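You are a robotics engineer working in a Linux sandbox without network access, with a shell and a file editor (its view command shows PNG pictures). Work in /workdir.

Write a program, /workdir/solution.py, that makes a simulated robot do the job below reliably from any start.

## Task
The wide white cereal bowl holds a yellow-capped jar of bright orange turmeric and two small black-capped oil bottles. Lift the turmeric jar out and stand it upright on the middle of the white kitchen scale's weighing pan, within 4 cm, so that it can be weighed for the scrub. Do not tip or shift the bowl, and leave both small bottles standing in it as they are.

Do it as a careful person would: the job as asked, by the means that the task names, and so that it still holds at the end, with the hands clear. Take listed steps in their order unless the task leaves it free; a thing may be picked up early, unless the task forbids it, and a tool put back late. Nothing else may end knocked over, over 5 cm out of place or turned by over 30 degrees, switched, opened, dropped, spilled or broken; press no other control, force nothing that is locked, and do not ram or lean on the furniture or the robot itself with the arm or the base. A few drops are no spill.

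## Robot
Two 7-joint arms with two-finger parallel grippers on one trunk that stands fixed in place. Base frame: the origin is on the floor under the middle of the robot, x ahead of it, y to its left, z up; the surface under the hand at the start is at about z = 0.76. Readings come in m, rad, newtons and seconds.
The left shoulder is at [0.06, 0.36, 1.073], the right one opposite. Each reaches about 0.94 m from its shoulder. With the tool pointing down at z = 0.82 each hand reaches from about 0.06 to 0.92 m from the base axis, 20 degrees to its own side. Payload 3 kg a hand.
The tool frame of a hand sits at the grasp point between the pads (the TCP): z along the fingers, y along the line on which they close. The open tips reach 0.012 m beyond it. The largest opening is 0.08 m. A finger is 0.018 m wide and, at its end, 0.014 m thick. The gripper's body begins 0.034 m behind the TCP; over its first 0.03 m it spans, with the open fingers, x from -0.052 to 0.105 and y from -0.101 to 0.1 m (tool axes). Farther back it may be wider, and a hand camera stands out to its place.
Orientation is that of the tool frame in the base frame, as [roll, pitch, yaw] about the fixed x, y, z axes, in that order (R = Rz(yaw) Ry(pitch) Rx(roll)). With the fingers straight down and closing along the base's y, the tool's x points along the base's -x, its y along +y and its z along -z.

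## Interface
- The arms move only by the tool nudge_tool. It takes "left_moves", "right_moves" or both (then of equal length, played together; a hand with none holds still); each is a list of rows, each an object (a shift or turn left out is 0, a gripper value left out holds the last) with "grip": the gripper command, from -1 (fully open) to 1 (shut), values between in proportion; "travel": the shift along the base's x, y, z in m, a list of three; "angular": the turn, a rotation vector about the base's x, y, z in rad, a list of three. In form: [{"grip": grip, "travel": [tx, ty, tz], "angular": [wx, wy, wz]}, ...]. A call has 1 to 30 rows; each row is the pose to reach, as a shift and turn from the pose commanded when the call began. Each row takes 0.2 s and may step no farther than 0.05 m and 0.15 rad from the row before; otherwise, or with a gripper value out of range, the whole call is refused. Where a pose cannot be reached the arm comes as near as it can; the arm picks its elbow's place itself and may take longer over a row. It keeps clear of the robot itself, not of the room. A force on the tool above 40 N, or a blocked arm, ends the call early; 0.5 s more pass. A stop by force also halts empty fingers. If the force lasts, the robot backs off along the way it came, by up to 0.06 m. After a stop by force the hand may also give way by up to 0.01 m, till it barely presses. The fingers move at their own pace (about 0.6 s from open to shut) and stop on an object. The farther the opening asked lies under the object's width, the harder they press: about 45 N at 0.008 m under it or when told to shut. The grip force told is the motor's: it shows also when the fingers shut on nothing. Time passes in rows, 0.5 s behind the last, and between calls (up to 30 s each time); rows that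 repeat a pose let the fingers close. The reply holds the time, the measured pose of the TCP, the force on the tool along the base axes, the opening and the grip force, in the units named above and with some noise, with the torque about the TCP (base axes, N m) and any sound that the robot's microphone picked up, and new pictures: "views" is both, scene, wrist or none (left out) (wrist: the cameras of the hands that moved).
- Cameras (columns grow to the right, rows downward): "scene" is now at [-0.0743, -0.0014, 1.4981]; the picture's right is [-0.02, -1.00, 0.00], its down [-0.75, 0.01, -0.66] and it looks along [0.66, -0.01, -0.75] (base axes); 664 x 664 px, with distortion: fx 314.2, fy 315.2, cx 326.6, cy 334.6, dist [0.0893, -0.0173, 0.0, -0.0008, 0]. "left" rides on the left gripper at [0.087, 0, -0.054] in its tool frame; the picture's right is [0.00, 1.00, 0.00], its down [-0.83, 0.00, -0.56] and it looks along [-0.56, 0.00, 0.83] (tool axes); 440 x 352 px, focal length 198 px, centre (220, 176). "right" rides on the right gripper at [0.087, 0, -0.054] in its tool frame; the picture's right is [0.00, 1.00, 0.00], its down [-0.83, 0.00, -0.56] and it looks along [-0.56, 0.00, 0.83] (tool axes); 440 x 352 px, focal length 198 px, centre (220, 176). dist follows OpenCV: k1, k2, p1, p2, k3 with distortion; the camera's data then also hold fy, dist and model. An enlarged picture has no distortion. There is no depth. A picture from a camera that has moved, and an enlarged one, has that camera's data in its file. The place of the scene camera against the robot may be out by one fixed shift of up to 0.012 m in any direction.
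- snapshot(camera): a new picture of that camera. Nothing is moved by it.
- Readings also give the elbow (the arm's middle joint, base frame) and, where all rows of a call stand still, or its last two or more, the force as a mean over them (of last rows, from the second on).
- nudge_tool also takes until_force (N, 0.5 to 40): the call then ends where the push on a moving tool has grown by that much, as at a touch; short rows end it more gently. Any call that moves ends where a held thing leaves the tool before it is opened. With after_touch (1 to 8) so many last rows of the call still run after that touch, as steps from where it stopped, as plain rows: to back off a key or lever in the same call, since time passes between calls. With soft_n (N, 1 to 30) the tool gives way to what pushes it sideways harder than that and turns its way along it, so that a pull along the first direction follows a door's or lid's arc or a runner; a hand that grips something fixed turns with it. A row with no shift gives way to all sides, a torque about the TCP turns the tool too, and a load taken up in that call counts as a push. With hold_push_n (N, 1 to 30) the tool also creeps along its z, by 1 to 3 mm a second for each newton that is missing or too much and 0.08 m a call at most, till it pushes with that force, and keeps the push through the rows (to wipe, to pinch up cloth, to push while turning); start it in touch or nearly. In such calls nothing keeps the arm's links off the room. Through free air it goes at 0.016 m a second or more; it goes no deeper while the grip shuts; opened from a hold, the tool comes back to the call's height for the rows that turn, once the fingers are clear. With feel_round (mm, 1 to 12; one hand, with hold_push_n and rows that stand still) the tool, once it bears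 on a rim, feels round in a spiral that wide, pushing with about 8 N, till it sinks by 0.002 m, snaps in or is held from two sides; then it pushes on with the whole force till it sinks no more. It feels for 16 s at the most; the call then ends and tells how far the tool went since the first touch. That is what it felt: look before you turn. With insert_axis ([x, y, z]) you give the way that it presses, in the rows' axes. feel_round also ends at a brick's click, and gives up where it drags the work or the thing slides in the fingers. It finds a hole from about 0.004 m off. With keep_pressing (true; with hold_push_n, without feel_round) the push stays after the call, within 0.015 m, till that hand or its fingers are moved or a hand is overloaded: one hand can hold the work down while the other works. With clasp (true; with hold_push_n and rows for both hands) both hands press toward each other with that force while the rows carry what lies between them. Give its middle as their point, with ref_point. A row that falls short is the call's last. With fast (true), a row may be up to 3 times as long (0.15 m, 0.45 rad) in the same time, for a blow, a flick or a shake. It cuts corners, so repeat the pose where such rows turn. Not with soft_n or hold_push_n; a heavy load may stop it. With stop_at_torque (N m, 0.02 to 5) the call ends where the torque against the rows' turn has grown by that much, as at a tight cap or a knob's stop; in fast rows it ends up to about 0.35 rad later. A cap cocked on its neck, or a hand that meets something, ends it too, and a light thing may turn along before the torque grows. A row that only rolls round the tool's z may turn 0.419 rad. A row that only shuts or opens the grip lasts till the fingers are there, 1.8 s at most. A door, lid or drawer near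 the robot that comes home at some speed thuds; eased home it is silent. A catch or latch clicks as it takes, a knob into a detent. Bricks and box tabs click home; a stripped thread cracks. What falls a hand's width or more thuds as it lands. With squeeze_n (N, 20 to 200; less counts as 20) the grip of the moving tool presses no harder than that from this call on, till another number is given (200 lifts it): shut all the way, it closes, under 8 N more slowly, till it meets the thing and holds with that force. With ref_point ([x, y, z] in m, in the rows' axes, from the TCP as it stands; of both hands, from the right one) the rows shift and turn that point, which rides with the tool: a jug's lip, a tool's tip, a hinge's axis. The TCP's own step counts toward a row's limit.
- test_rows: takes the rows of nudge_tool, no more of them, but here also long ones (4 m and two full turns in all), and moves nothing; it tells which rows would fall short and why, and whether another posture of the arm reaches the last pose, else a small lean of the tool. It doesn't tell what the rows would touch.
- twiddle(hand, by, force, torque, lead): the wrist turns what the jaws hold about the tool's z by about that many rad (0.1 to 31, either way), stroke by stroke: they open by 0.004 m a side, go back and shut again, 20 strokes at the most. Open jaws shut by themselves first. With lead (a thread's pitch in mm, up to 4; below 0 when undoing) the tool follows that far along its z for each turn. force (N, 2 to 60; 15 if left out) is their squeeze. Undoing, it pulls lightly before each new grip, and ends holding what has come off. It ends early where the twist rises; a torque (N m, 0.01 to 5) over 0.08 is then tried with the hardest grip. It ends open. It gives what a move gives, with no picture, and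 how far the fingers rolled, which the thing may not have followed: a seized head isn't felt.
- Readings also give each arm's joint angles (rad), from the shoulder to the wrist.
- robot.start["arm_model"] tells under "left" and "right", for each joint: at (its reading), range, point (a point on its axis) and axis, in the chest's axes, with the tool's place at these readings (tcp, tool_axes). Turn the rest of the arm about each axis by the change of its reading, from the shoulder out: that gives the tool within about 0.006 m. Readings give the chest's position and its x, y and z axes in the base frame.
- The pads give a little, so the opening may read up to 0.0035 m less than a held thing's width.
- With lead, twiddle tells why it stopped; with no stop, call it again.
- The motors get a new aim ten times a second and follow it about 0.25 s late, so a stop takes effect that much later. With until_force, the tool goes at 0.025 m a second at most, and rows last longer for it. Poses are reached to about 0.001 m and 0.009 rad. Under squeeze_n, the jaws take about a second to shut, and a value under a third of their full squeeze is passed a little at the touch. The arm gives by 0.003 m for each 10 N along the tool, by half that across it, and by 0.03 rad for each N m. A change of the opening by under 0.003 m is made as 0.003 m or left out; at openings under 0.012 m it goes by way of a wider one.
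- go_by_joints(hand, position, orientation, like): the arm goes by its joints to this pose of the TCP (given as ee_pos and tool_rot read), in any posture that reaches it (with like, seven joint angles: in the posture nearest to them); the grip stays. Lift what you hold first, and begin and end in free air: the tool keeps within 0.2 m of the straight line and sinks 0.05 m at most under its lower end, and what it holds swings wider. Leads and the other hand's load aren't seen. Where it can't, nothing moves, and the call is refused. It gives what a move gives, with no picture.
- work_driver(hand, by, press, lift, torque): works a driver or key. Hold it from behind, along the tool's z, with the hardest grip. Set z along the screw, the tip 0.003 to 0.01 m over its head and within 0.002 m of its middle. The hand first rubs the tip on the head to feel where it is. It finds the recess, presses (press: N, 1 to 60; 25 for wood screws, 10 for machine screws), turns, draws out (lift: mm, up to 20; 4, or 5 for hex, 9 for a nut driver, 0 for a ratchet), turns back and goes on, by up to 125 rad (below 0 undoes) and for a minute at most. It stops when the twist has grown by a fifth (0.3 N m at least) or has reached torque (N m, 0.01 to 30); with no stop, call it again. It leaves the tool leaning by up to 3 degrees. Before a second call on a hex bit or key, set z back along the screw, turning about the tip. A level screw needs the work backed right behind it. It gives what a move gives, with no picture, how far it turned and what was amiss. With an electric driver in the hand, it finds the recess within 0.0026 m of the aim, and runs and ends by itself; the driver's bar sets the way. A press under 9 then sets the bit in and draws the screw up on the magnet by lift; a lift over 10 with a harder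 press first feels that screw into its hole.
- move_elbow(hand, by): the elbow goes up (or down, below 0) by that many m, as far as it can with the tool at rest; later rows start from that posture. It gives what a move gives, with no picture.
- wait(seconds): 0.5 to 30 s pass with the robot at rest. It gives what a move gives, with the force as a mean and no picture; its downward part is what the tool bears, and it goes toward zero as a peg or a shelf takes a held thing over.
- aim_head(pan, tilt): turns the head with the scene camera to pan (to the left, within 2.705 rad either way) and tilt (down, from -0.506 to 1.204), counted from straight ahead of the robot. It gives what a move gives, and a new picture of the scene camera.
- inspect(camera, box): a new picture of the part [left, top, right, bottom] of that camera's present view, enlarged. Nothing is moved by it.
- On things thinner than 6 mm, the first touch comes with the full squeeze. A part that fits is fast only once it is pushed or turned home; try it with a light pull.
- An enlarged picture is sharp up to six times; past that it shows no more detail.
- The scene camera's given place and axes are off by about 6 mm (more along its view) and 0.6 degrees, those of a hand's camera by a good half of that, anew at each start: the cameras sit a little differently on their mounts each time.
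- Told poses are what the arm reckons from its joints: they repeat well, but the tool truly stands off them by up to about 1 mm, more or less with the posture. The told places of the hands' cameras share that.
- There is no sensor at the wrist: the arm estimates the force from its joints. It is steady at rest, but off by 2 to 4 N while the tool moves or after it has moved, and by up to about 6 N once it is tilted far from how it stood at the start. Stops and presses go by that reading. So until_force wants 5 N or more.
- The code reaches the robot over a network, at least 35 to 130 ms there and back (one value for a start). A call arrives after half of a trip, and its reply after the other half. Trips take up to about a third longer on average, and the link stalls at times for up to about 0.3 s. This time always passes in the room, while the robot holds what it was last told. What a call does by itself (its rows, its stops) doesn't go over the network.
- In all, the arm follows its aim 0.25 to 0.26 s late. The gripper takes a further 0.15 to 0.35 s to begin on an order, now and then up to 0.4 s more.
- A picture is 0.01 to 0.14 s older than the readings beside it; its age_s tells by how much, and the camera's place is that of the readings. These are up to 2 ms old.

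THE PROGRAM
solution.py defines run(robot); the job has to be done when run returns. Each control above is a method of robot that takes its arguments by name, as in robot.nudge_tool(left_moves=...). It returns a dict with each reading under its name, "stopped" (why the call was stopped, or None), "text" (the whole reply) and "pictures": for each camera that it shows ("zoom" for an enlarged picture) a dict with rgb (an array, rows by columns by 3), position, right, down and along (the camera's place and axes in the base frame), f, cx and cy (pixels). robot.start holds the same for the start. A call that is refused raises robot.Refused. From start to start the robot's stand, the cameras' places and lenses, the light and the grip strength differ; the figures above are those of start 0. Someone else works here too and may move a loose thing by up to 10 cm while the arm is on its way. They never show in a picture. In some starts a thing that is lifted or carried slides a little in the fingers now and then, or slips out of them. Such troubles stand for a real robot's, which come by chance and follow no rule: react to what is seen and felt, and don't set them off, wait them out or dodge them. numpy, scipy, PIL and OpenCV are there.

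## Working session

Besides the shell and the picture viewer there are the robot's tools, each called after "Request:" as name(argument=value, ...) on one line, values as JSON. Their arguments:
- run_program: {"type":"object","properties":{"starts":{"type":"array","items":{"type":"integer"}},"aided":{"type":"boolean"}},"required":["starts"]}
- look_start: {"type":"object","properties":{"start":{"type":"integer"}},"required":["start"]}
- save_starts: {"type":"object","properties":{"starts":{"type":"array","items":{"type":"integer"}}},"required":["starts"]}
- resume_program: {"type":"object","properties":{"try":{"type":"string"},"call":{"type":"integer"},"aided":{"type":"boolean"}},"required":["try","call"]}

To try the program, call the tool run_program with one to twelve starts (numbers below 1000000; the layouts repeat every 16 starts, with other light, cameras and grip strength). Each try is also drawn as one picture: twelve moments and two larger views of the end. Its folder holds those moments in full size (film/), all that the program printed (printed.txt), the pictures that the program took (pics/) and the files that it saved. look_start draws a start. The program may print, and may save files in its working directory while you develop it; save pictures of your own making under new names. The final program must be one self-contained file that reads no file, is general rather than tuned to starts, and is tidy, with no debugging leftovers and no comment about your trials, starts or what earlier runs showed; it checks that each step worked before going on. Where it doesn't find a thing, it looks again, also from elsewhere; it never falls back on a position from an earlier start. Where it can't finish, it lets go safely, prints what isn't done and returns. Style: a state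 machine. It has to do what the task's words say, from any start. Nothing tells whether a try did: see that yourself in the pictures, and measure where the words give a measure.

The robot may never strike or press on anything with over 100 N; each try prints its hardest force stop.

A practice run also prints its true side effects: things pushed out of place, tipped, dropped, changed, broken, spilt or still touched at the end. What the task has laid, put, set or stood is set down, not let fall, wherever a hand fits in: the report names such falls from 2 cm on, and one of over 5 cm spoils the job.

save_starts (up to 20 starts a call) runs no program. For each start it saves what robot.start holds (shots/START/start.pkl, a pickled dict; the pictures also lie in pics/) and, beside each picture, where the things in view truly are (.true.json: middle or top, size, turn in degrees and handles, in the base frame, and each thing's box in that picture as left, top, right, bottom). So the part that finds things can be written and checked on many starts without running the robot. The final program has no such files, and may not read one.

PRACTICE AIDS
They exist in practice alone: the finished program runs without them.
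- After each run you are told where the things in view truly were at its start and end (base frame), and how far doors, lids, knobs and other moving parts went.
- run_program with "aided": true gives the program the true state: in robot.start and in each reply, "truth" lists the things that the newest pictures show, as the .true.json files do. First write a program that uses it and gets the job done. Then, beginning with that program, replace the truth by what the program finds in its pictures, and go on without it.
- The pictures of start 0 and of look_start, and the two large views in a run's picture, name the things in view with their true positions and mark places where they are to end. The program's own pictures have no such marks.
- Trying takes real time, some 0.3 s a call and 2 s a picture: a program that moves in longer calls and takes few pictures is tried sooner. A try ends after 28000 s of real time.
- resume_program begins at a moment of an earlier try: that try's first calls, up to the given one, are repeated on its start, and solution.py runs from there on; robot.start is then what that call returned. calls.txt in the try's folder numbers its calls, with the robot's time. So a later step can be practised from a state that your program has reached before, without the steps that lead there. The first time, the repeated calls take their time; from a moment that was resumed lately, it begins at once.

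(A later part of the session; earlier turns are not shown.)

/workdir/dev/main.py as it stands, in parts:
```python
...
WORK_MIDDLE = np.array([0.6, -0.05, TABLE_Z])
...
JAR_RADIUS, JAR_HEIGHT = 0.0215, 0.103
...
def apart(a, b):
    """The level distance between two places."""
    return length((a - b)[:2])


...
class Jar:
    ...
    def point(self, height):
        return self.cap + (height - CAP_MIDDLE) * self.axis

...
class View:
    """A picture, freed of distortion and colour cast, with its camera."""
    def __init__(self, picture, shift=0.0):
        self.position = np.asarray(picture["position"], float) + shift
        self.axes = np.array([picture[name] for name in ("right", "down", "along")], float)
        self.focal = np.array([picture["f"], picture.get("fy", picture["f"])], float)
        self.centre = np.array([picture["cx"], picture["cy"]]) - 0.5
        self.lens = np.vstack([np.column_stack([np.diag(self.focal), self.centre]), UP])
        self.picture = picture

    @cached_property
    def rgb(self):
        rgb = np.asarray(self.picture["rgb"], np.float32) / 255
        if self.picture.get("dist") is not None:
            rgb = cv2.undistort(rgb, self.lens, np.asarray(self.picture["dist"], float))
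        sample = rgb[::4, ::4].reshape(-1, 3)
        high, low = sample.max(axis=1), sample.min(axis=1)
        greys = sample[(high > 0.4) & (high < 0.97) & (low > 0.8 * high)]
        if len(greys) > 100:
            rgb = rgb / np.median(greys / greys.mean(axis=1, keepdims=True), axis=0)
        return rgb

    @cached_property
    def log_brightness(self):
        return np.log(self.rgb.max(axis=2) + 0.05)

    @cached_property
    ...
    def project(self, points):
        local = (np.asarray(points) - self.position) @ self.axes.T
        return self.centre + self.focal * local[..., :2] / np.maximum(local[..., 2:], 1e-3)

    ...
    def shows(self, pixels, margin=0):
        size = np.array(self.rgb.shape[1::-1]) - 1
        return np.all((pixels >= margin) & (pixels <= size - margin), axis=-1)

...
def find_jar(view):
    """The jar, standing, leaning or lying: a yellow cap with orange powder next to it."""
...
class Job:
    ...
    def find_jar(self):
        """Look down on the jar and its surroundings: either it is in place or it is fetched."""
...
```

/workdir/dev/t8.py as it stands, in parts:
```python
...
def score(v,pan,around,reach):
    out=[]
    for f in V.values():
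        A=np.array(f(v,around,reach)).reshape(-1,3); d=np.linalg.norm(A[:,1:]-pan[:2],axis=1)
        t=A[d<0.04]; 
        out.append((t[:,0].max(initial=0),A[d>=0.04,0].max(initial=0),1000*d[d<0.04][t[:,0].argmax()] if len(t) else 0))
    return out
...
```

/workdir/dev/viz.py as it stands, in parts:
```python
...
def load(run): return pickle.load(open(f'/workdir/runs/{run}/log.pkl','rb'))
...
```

View /workdir/dev/m.png

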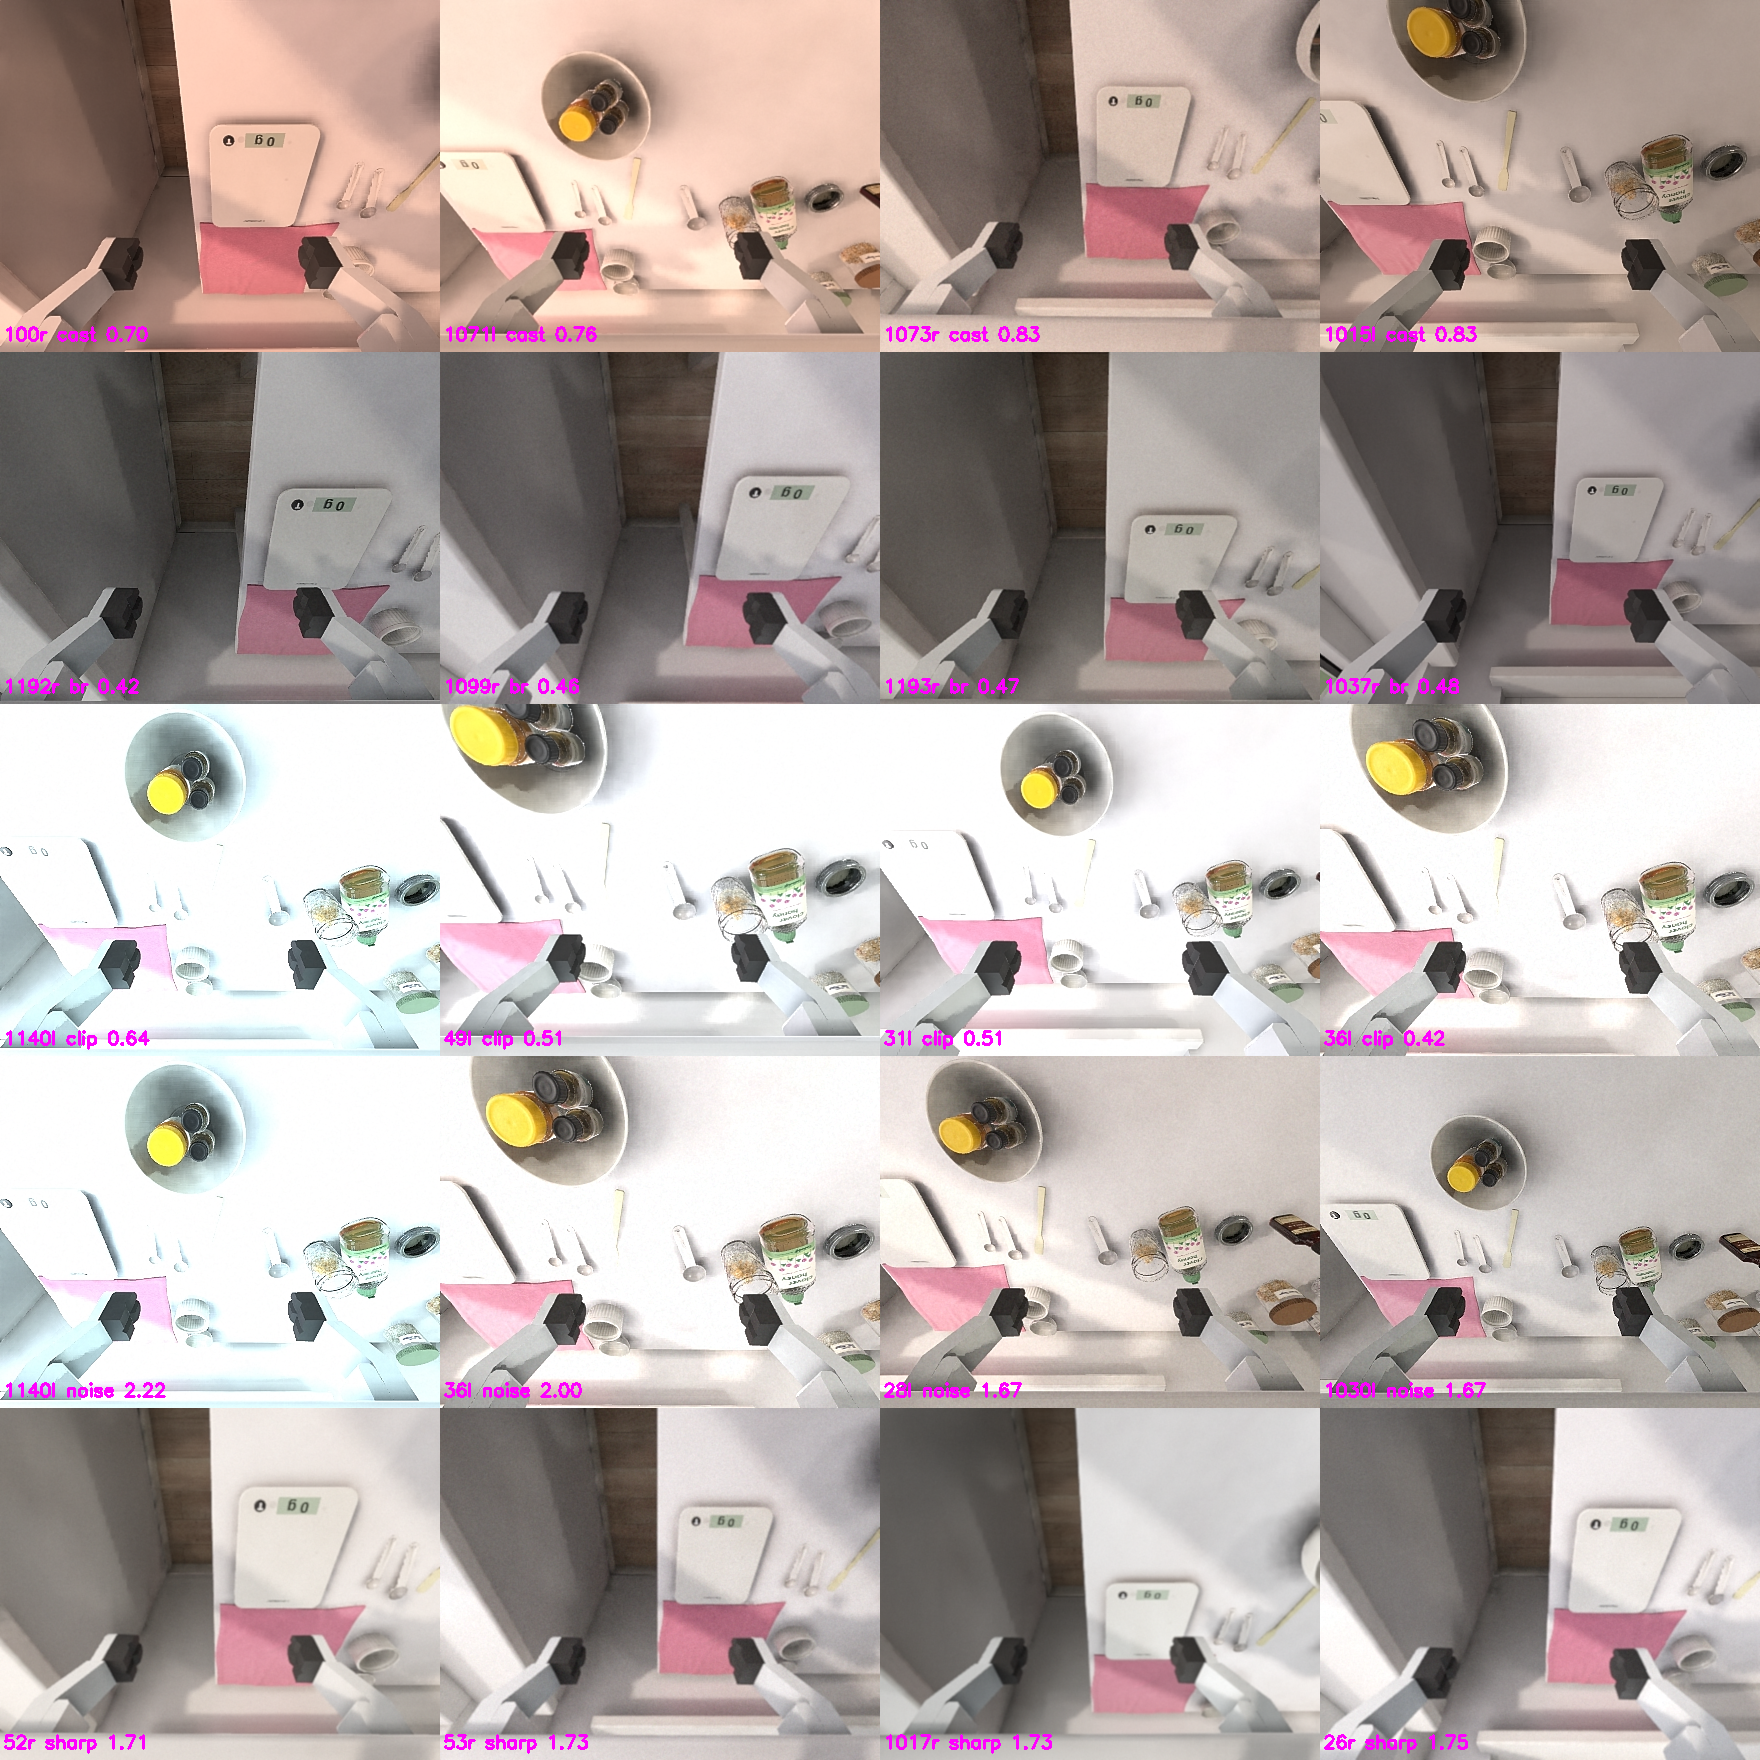

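```bash
cd /workdir/dev && cp main.py main_v25.py && python - <<'E'
s=open('main.py').read()
old=s[s.index("        sample = rgb[::4, ::4]"):s.index("    @cached_property\n    def log_brightness")]
new='''        sample = rgb[::4, ::4].reshape(-1, 3)
        sample = sample[(sample.max(axis=1) > 0.35) & (sample.max(axis=1) < 0.97)]
        cast = np.ones(3, np.float32)
        for evenness in (0.5, 0.8):
            balanced = sample / cast
            greys = sample[balanced.min(axis=1) > evenness * balanced.max(axis=1)]
            if len(greys) > 100:
                cast = np.median(greys / greys.mean(axis=1, keepdims=True), axis=0)
        return rgb / cast

'''
open('main.py','w').write(s.replace(old,new))
E
cat > t12.py <<'E'
# all finders on the saved starts
from viz import *
import glob,os,json,t8
from multiprocessing import Pool
cv2.setNumThreads(1)
def one(d):
    st=pickle.load(open(d+'/start.pkl','rb')); T=sum([json.load(open(f))['things'] for f in glob.glob(d+'/pics/*.true.json')],[])
    pan=np.array([t for t in T if t['name']=='kitchen scale pan'][0]['top'])
    cap=np.array([t for t in T if t['name']=='lid' and t['size'][0]>0.035 and t['centre'][2]>0.855 and t['centre'][0]<0.6][0]['centre'])
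    bowl=np.array([t for t in T if t['name']=='cereal bowl'][0]['centre'])
    L,Rr,S=(View(st['pictures'][c]) for c in('left','right','scene'))
    j=find_jar(L); inview=L.shows(L.project(cap),35)
    hue=np.nan
    if j is not None:
        p=L.project(j.point(JAR_HEIGHT)).astype(int); hsv=cv2.cvtColor(L.rgb,cv2.COLOR_RGB2HSV); hue=np.median(hsv[max(p[1]-6,0):p[1]+7,max(p[0]-6,0):p[0]+7,0])
    p=Rr.project(pan).astype(int); lv=np.median(np.asarray(st['pictures']['right']['rgb'])[p[1]-20:p[1]-5,p[0]-10:p[0]+10,1])
    return (int(os.path.basename(d)),inview,99 if j is None else 1000*apart(j.cap,cap),hue,*t8.score(Rr,pan,WORK_MIDDLE,0.42)[0],*t8.score(S,pan,WORK_MIDDLE,0.42)[0],lv)
if __name__=='__main__':
    R=np.array(Pool().map(one,glob.glob('/workdir/shots/*'))); np.save('/tmp/t12.npy',R)
    a=R[R[:,1]>0]; print('jar',len(a),np.percentile(a[:,2],[50,95,100]),'missed',a[a[:,2]>30,0],'hue',np.nanpercentile(R[:,3],[0,1,5,50,95,99,100]))
    for n,k in(('right',4),('scene',7)):
        print(n,'true',np.percentile(R[:,k],[0,1,5,50]),'false',np.percentile(R[:,k+1],[50,95,100]))
        print(R[np.argsort(R[:,k])[:8]][:,[0,k,k+1,k+2,10]])
    print(np.percentile(R[:,10],[0,5,50,75,90,95,100]))
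E
time python t12.py; nproc
```

```text
jar 231 [ 3.665  7.792 10.447] missed [] hue [45.292 45.452 45.977 47.915 49.615 54.457 56.842]
right true [0.76  0.792 0.803 0.822] false [0.433 0.494 0.567]
[[1040.       0.76     0.412    5.179  255.   ]
 [1024.       0.764    0.385    1.5    255.   ]
 [1018.       0.768    0.423    8.062  255.   ]
 [1009.       0.793    0.452    2.693  255.   ]
 [  28.       0.793    0.488    4.924  236.   ]
 [   6.       0.794    0.459    3.354  227.   ]
 [1179.       0.795    0.473    5.701  255.   ]
 [1114.       0.8      0.376    5.59   226.   ]]
scene true [0.   0.   0.   0.79] false [0.497 0.557 0.793]
[[  42.       0.       0.524    0.     242.   ]
 [1022.       0.       0.485    0.     216.   ]
 [  27.       0.       0.532    0.     219.   ]
 [  79.       0.       0.561    0.     206.   ]
 [1114.       0.       0.491    0.     226.   ]
 [1137.       0.       0.489    0.     229.   ]
 [1038.       0.       0.524    0.     213.   ]
 [1067.       0.       0.793    0.     255.   ]]
[163.  196.  222.  234.  248.5 255.  255. ]
2
real	1m59.938s
user	3m24.676s
sys	0m28.267s
```

```bash
cd /workdir/dev && diff main_v25.py main.py; cat > ov.py <<'E'
from viz import *
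import glob,os
R=[]
for d in glob.glob('/workdir/shots/*'):
    st=pickle.load(open(d+'/start.pkl','rb'))
    im=np.asarray(st['pictures']['right']['rgb'],np.uint8); il=np.asarray(st['pictures']['left']['rgb'],np.uint8)
    R.append(((im.min(2)>=250).mean(),os.path.basename(d),im,(il.min(2)>=250).mean()))
R.sort(key=lambda r:-r[0]); ims=[]
print([(r[1],round(r[0],2),round(r[3],2)) for r in R[:16]])
for r in R[:9]:
    im=r[2][...,::-1].copy(); cv2.putText(im,'%s %.2f'%(r[1],r[0]),(3,340),0,0.6,(255,0,255),2); ims.append(im)
cv2.imwrite('m.png',np.vstack([np.hstack(ims[k:k+3]) for k in range(0,9,3)]))
E
python ov.py
```

```text
194,198c194,201
<         high, low = sample.max(axis=1), sample.min(axis=1)
<         greys = sample[(high > 0.4) & (high < 0.97) & (low > 0.8 * high)]
<         if len(greys) > 100:
<             rgb = rgb / np.median(greys / greys.mean(axis=1, keepdims=True), axis=0)
<         return rgb
---
>         sample = sample[(sample.max(axis=1) > 0.35) & (sample.max(axis=1) < 0.97)]
>         cast = np.ones(3, np.float32)
>         for evenness in (0.5, 0.8):
>             balanced = sample / cast
>             greys = sample[balanced.min(axis=1) > evenness * balanced.max(axis=1)]
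>             if len(greys) > 100:
>                 cast = np.median(greys / greys.mean(axis=1, keepdims=True), axis=0)
>         return rgb / cast
[('1009', np.float64(0.26), np.float64(0.0)), ('1119', np.float64(0.22), np.float64(0.0)), ('1170', np.float64(0.21), np.float64(0.0)), ('1018', np.float64(0.21), np.float64(0.0)), ('1178', np.float64(0.2), np.float64(0.0)), ('1040', np.float64(0.19), np.float64(0.0)), ('1179', np.float64(0.19), np.float64(0.0)), ('1064', np.float64(0.19), np.float64(0.03)), ('1003', np.float64(0.18), np.float64(0.01)), ('1024', np.float64(0.18), np.float64(0.0)), ('1045', np.float64(0.17), np.float64(0.03)), ('1031', np.float64(0.13), np.float64(0.04)), ('1057', np.float64(0.13), np.float64(0.0)), ('1184', np.float64(0.12), np.float64(0.02)), ('1067', np.float64(0.11), np.float64(0.09)), ('86', np.float64(0.11), np.float64(0.06))]
```

View /workdir/dev/m.png

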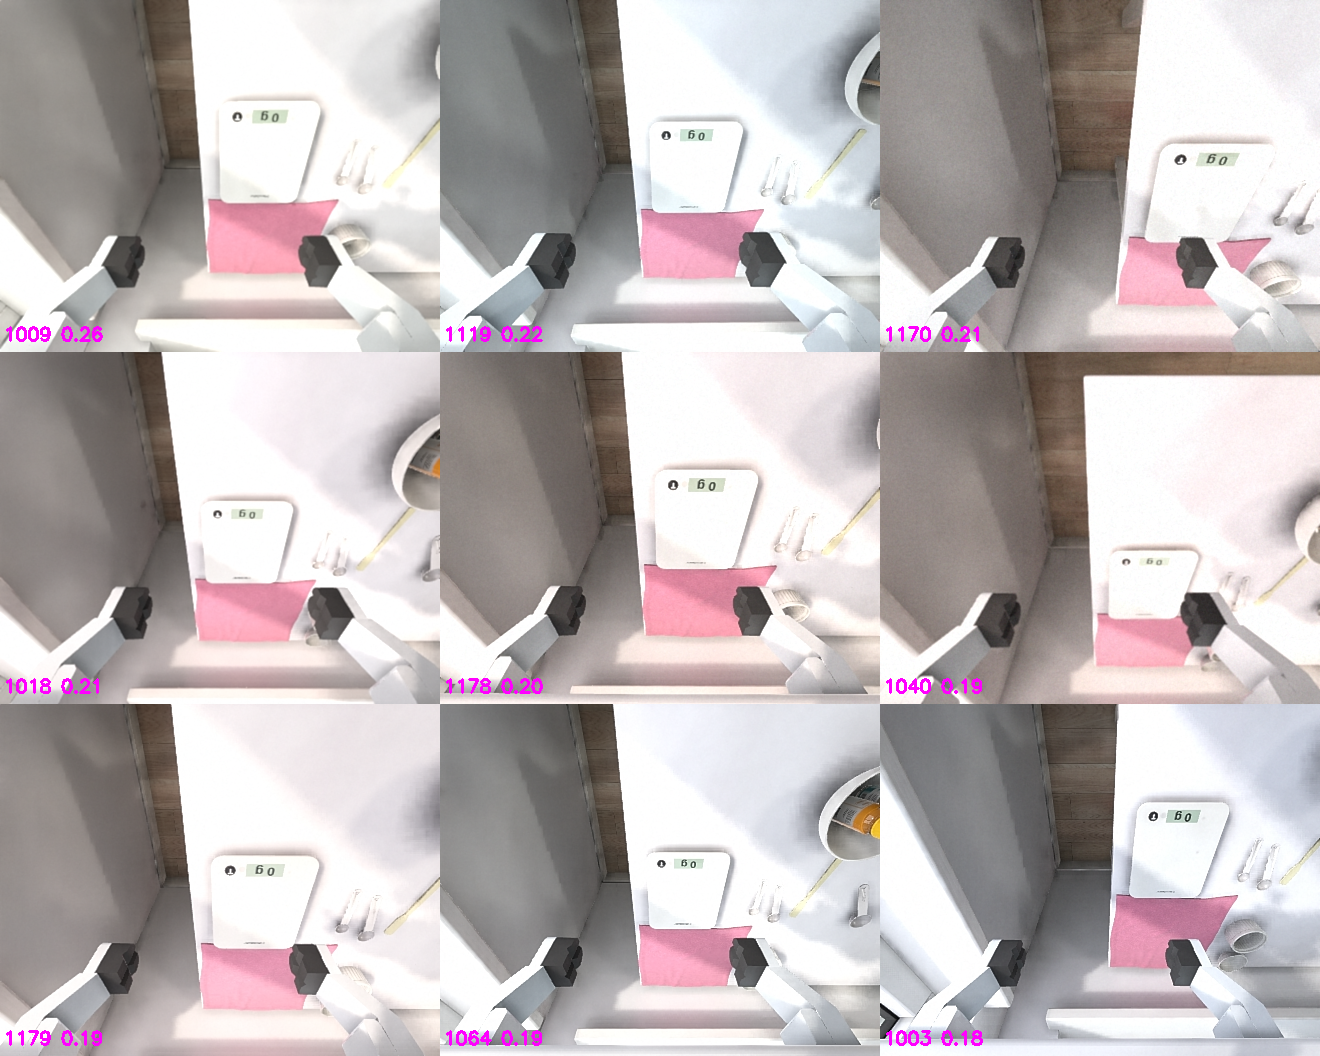

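```bash
cd /workdir && cp dev/main.py solution.py && python -c "import solution"
```

```text
(no output)
```

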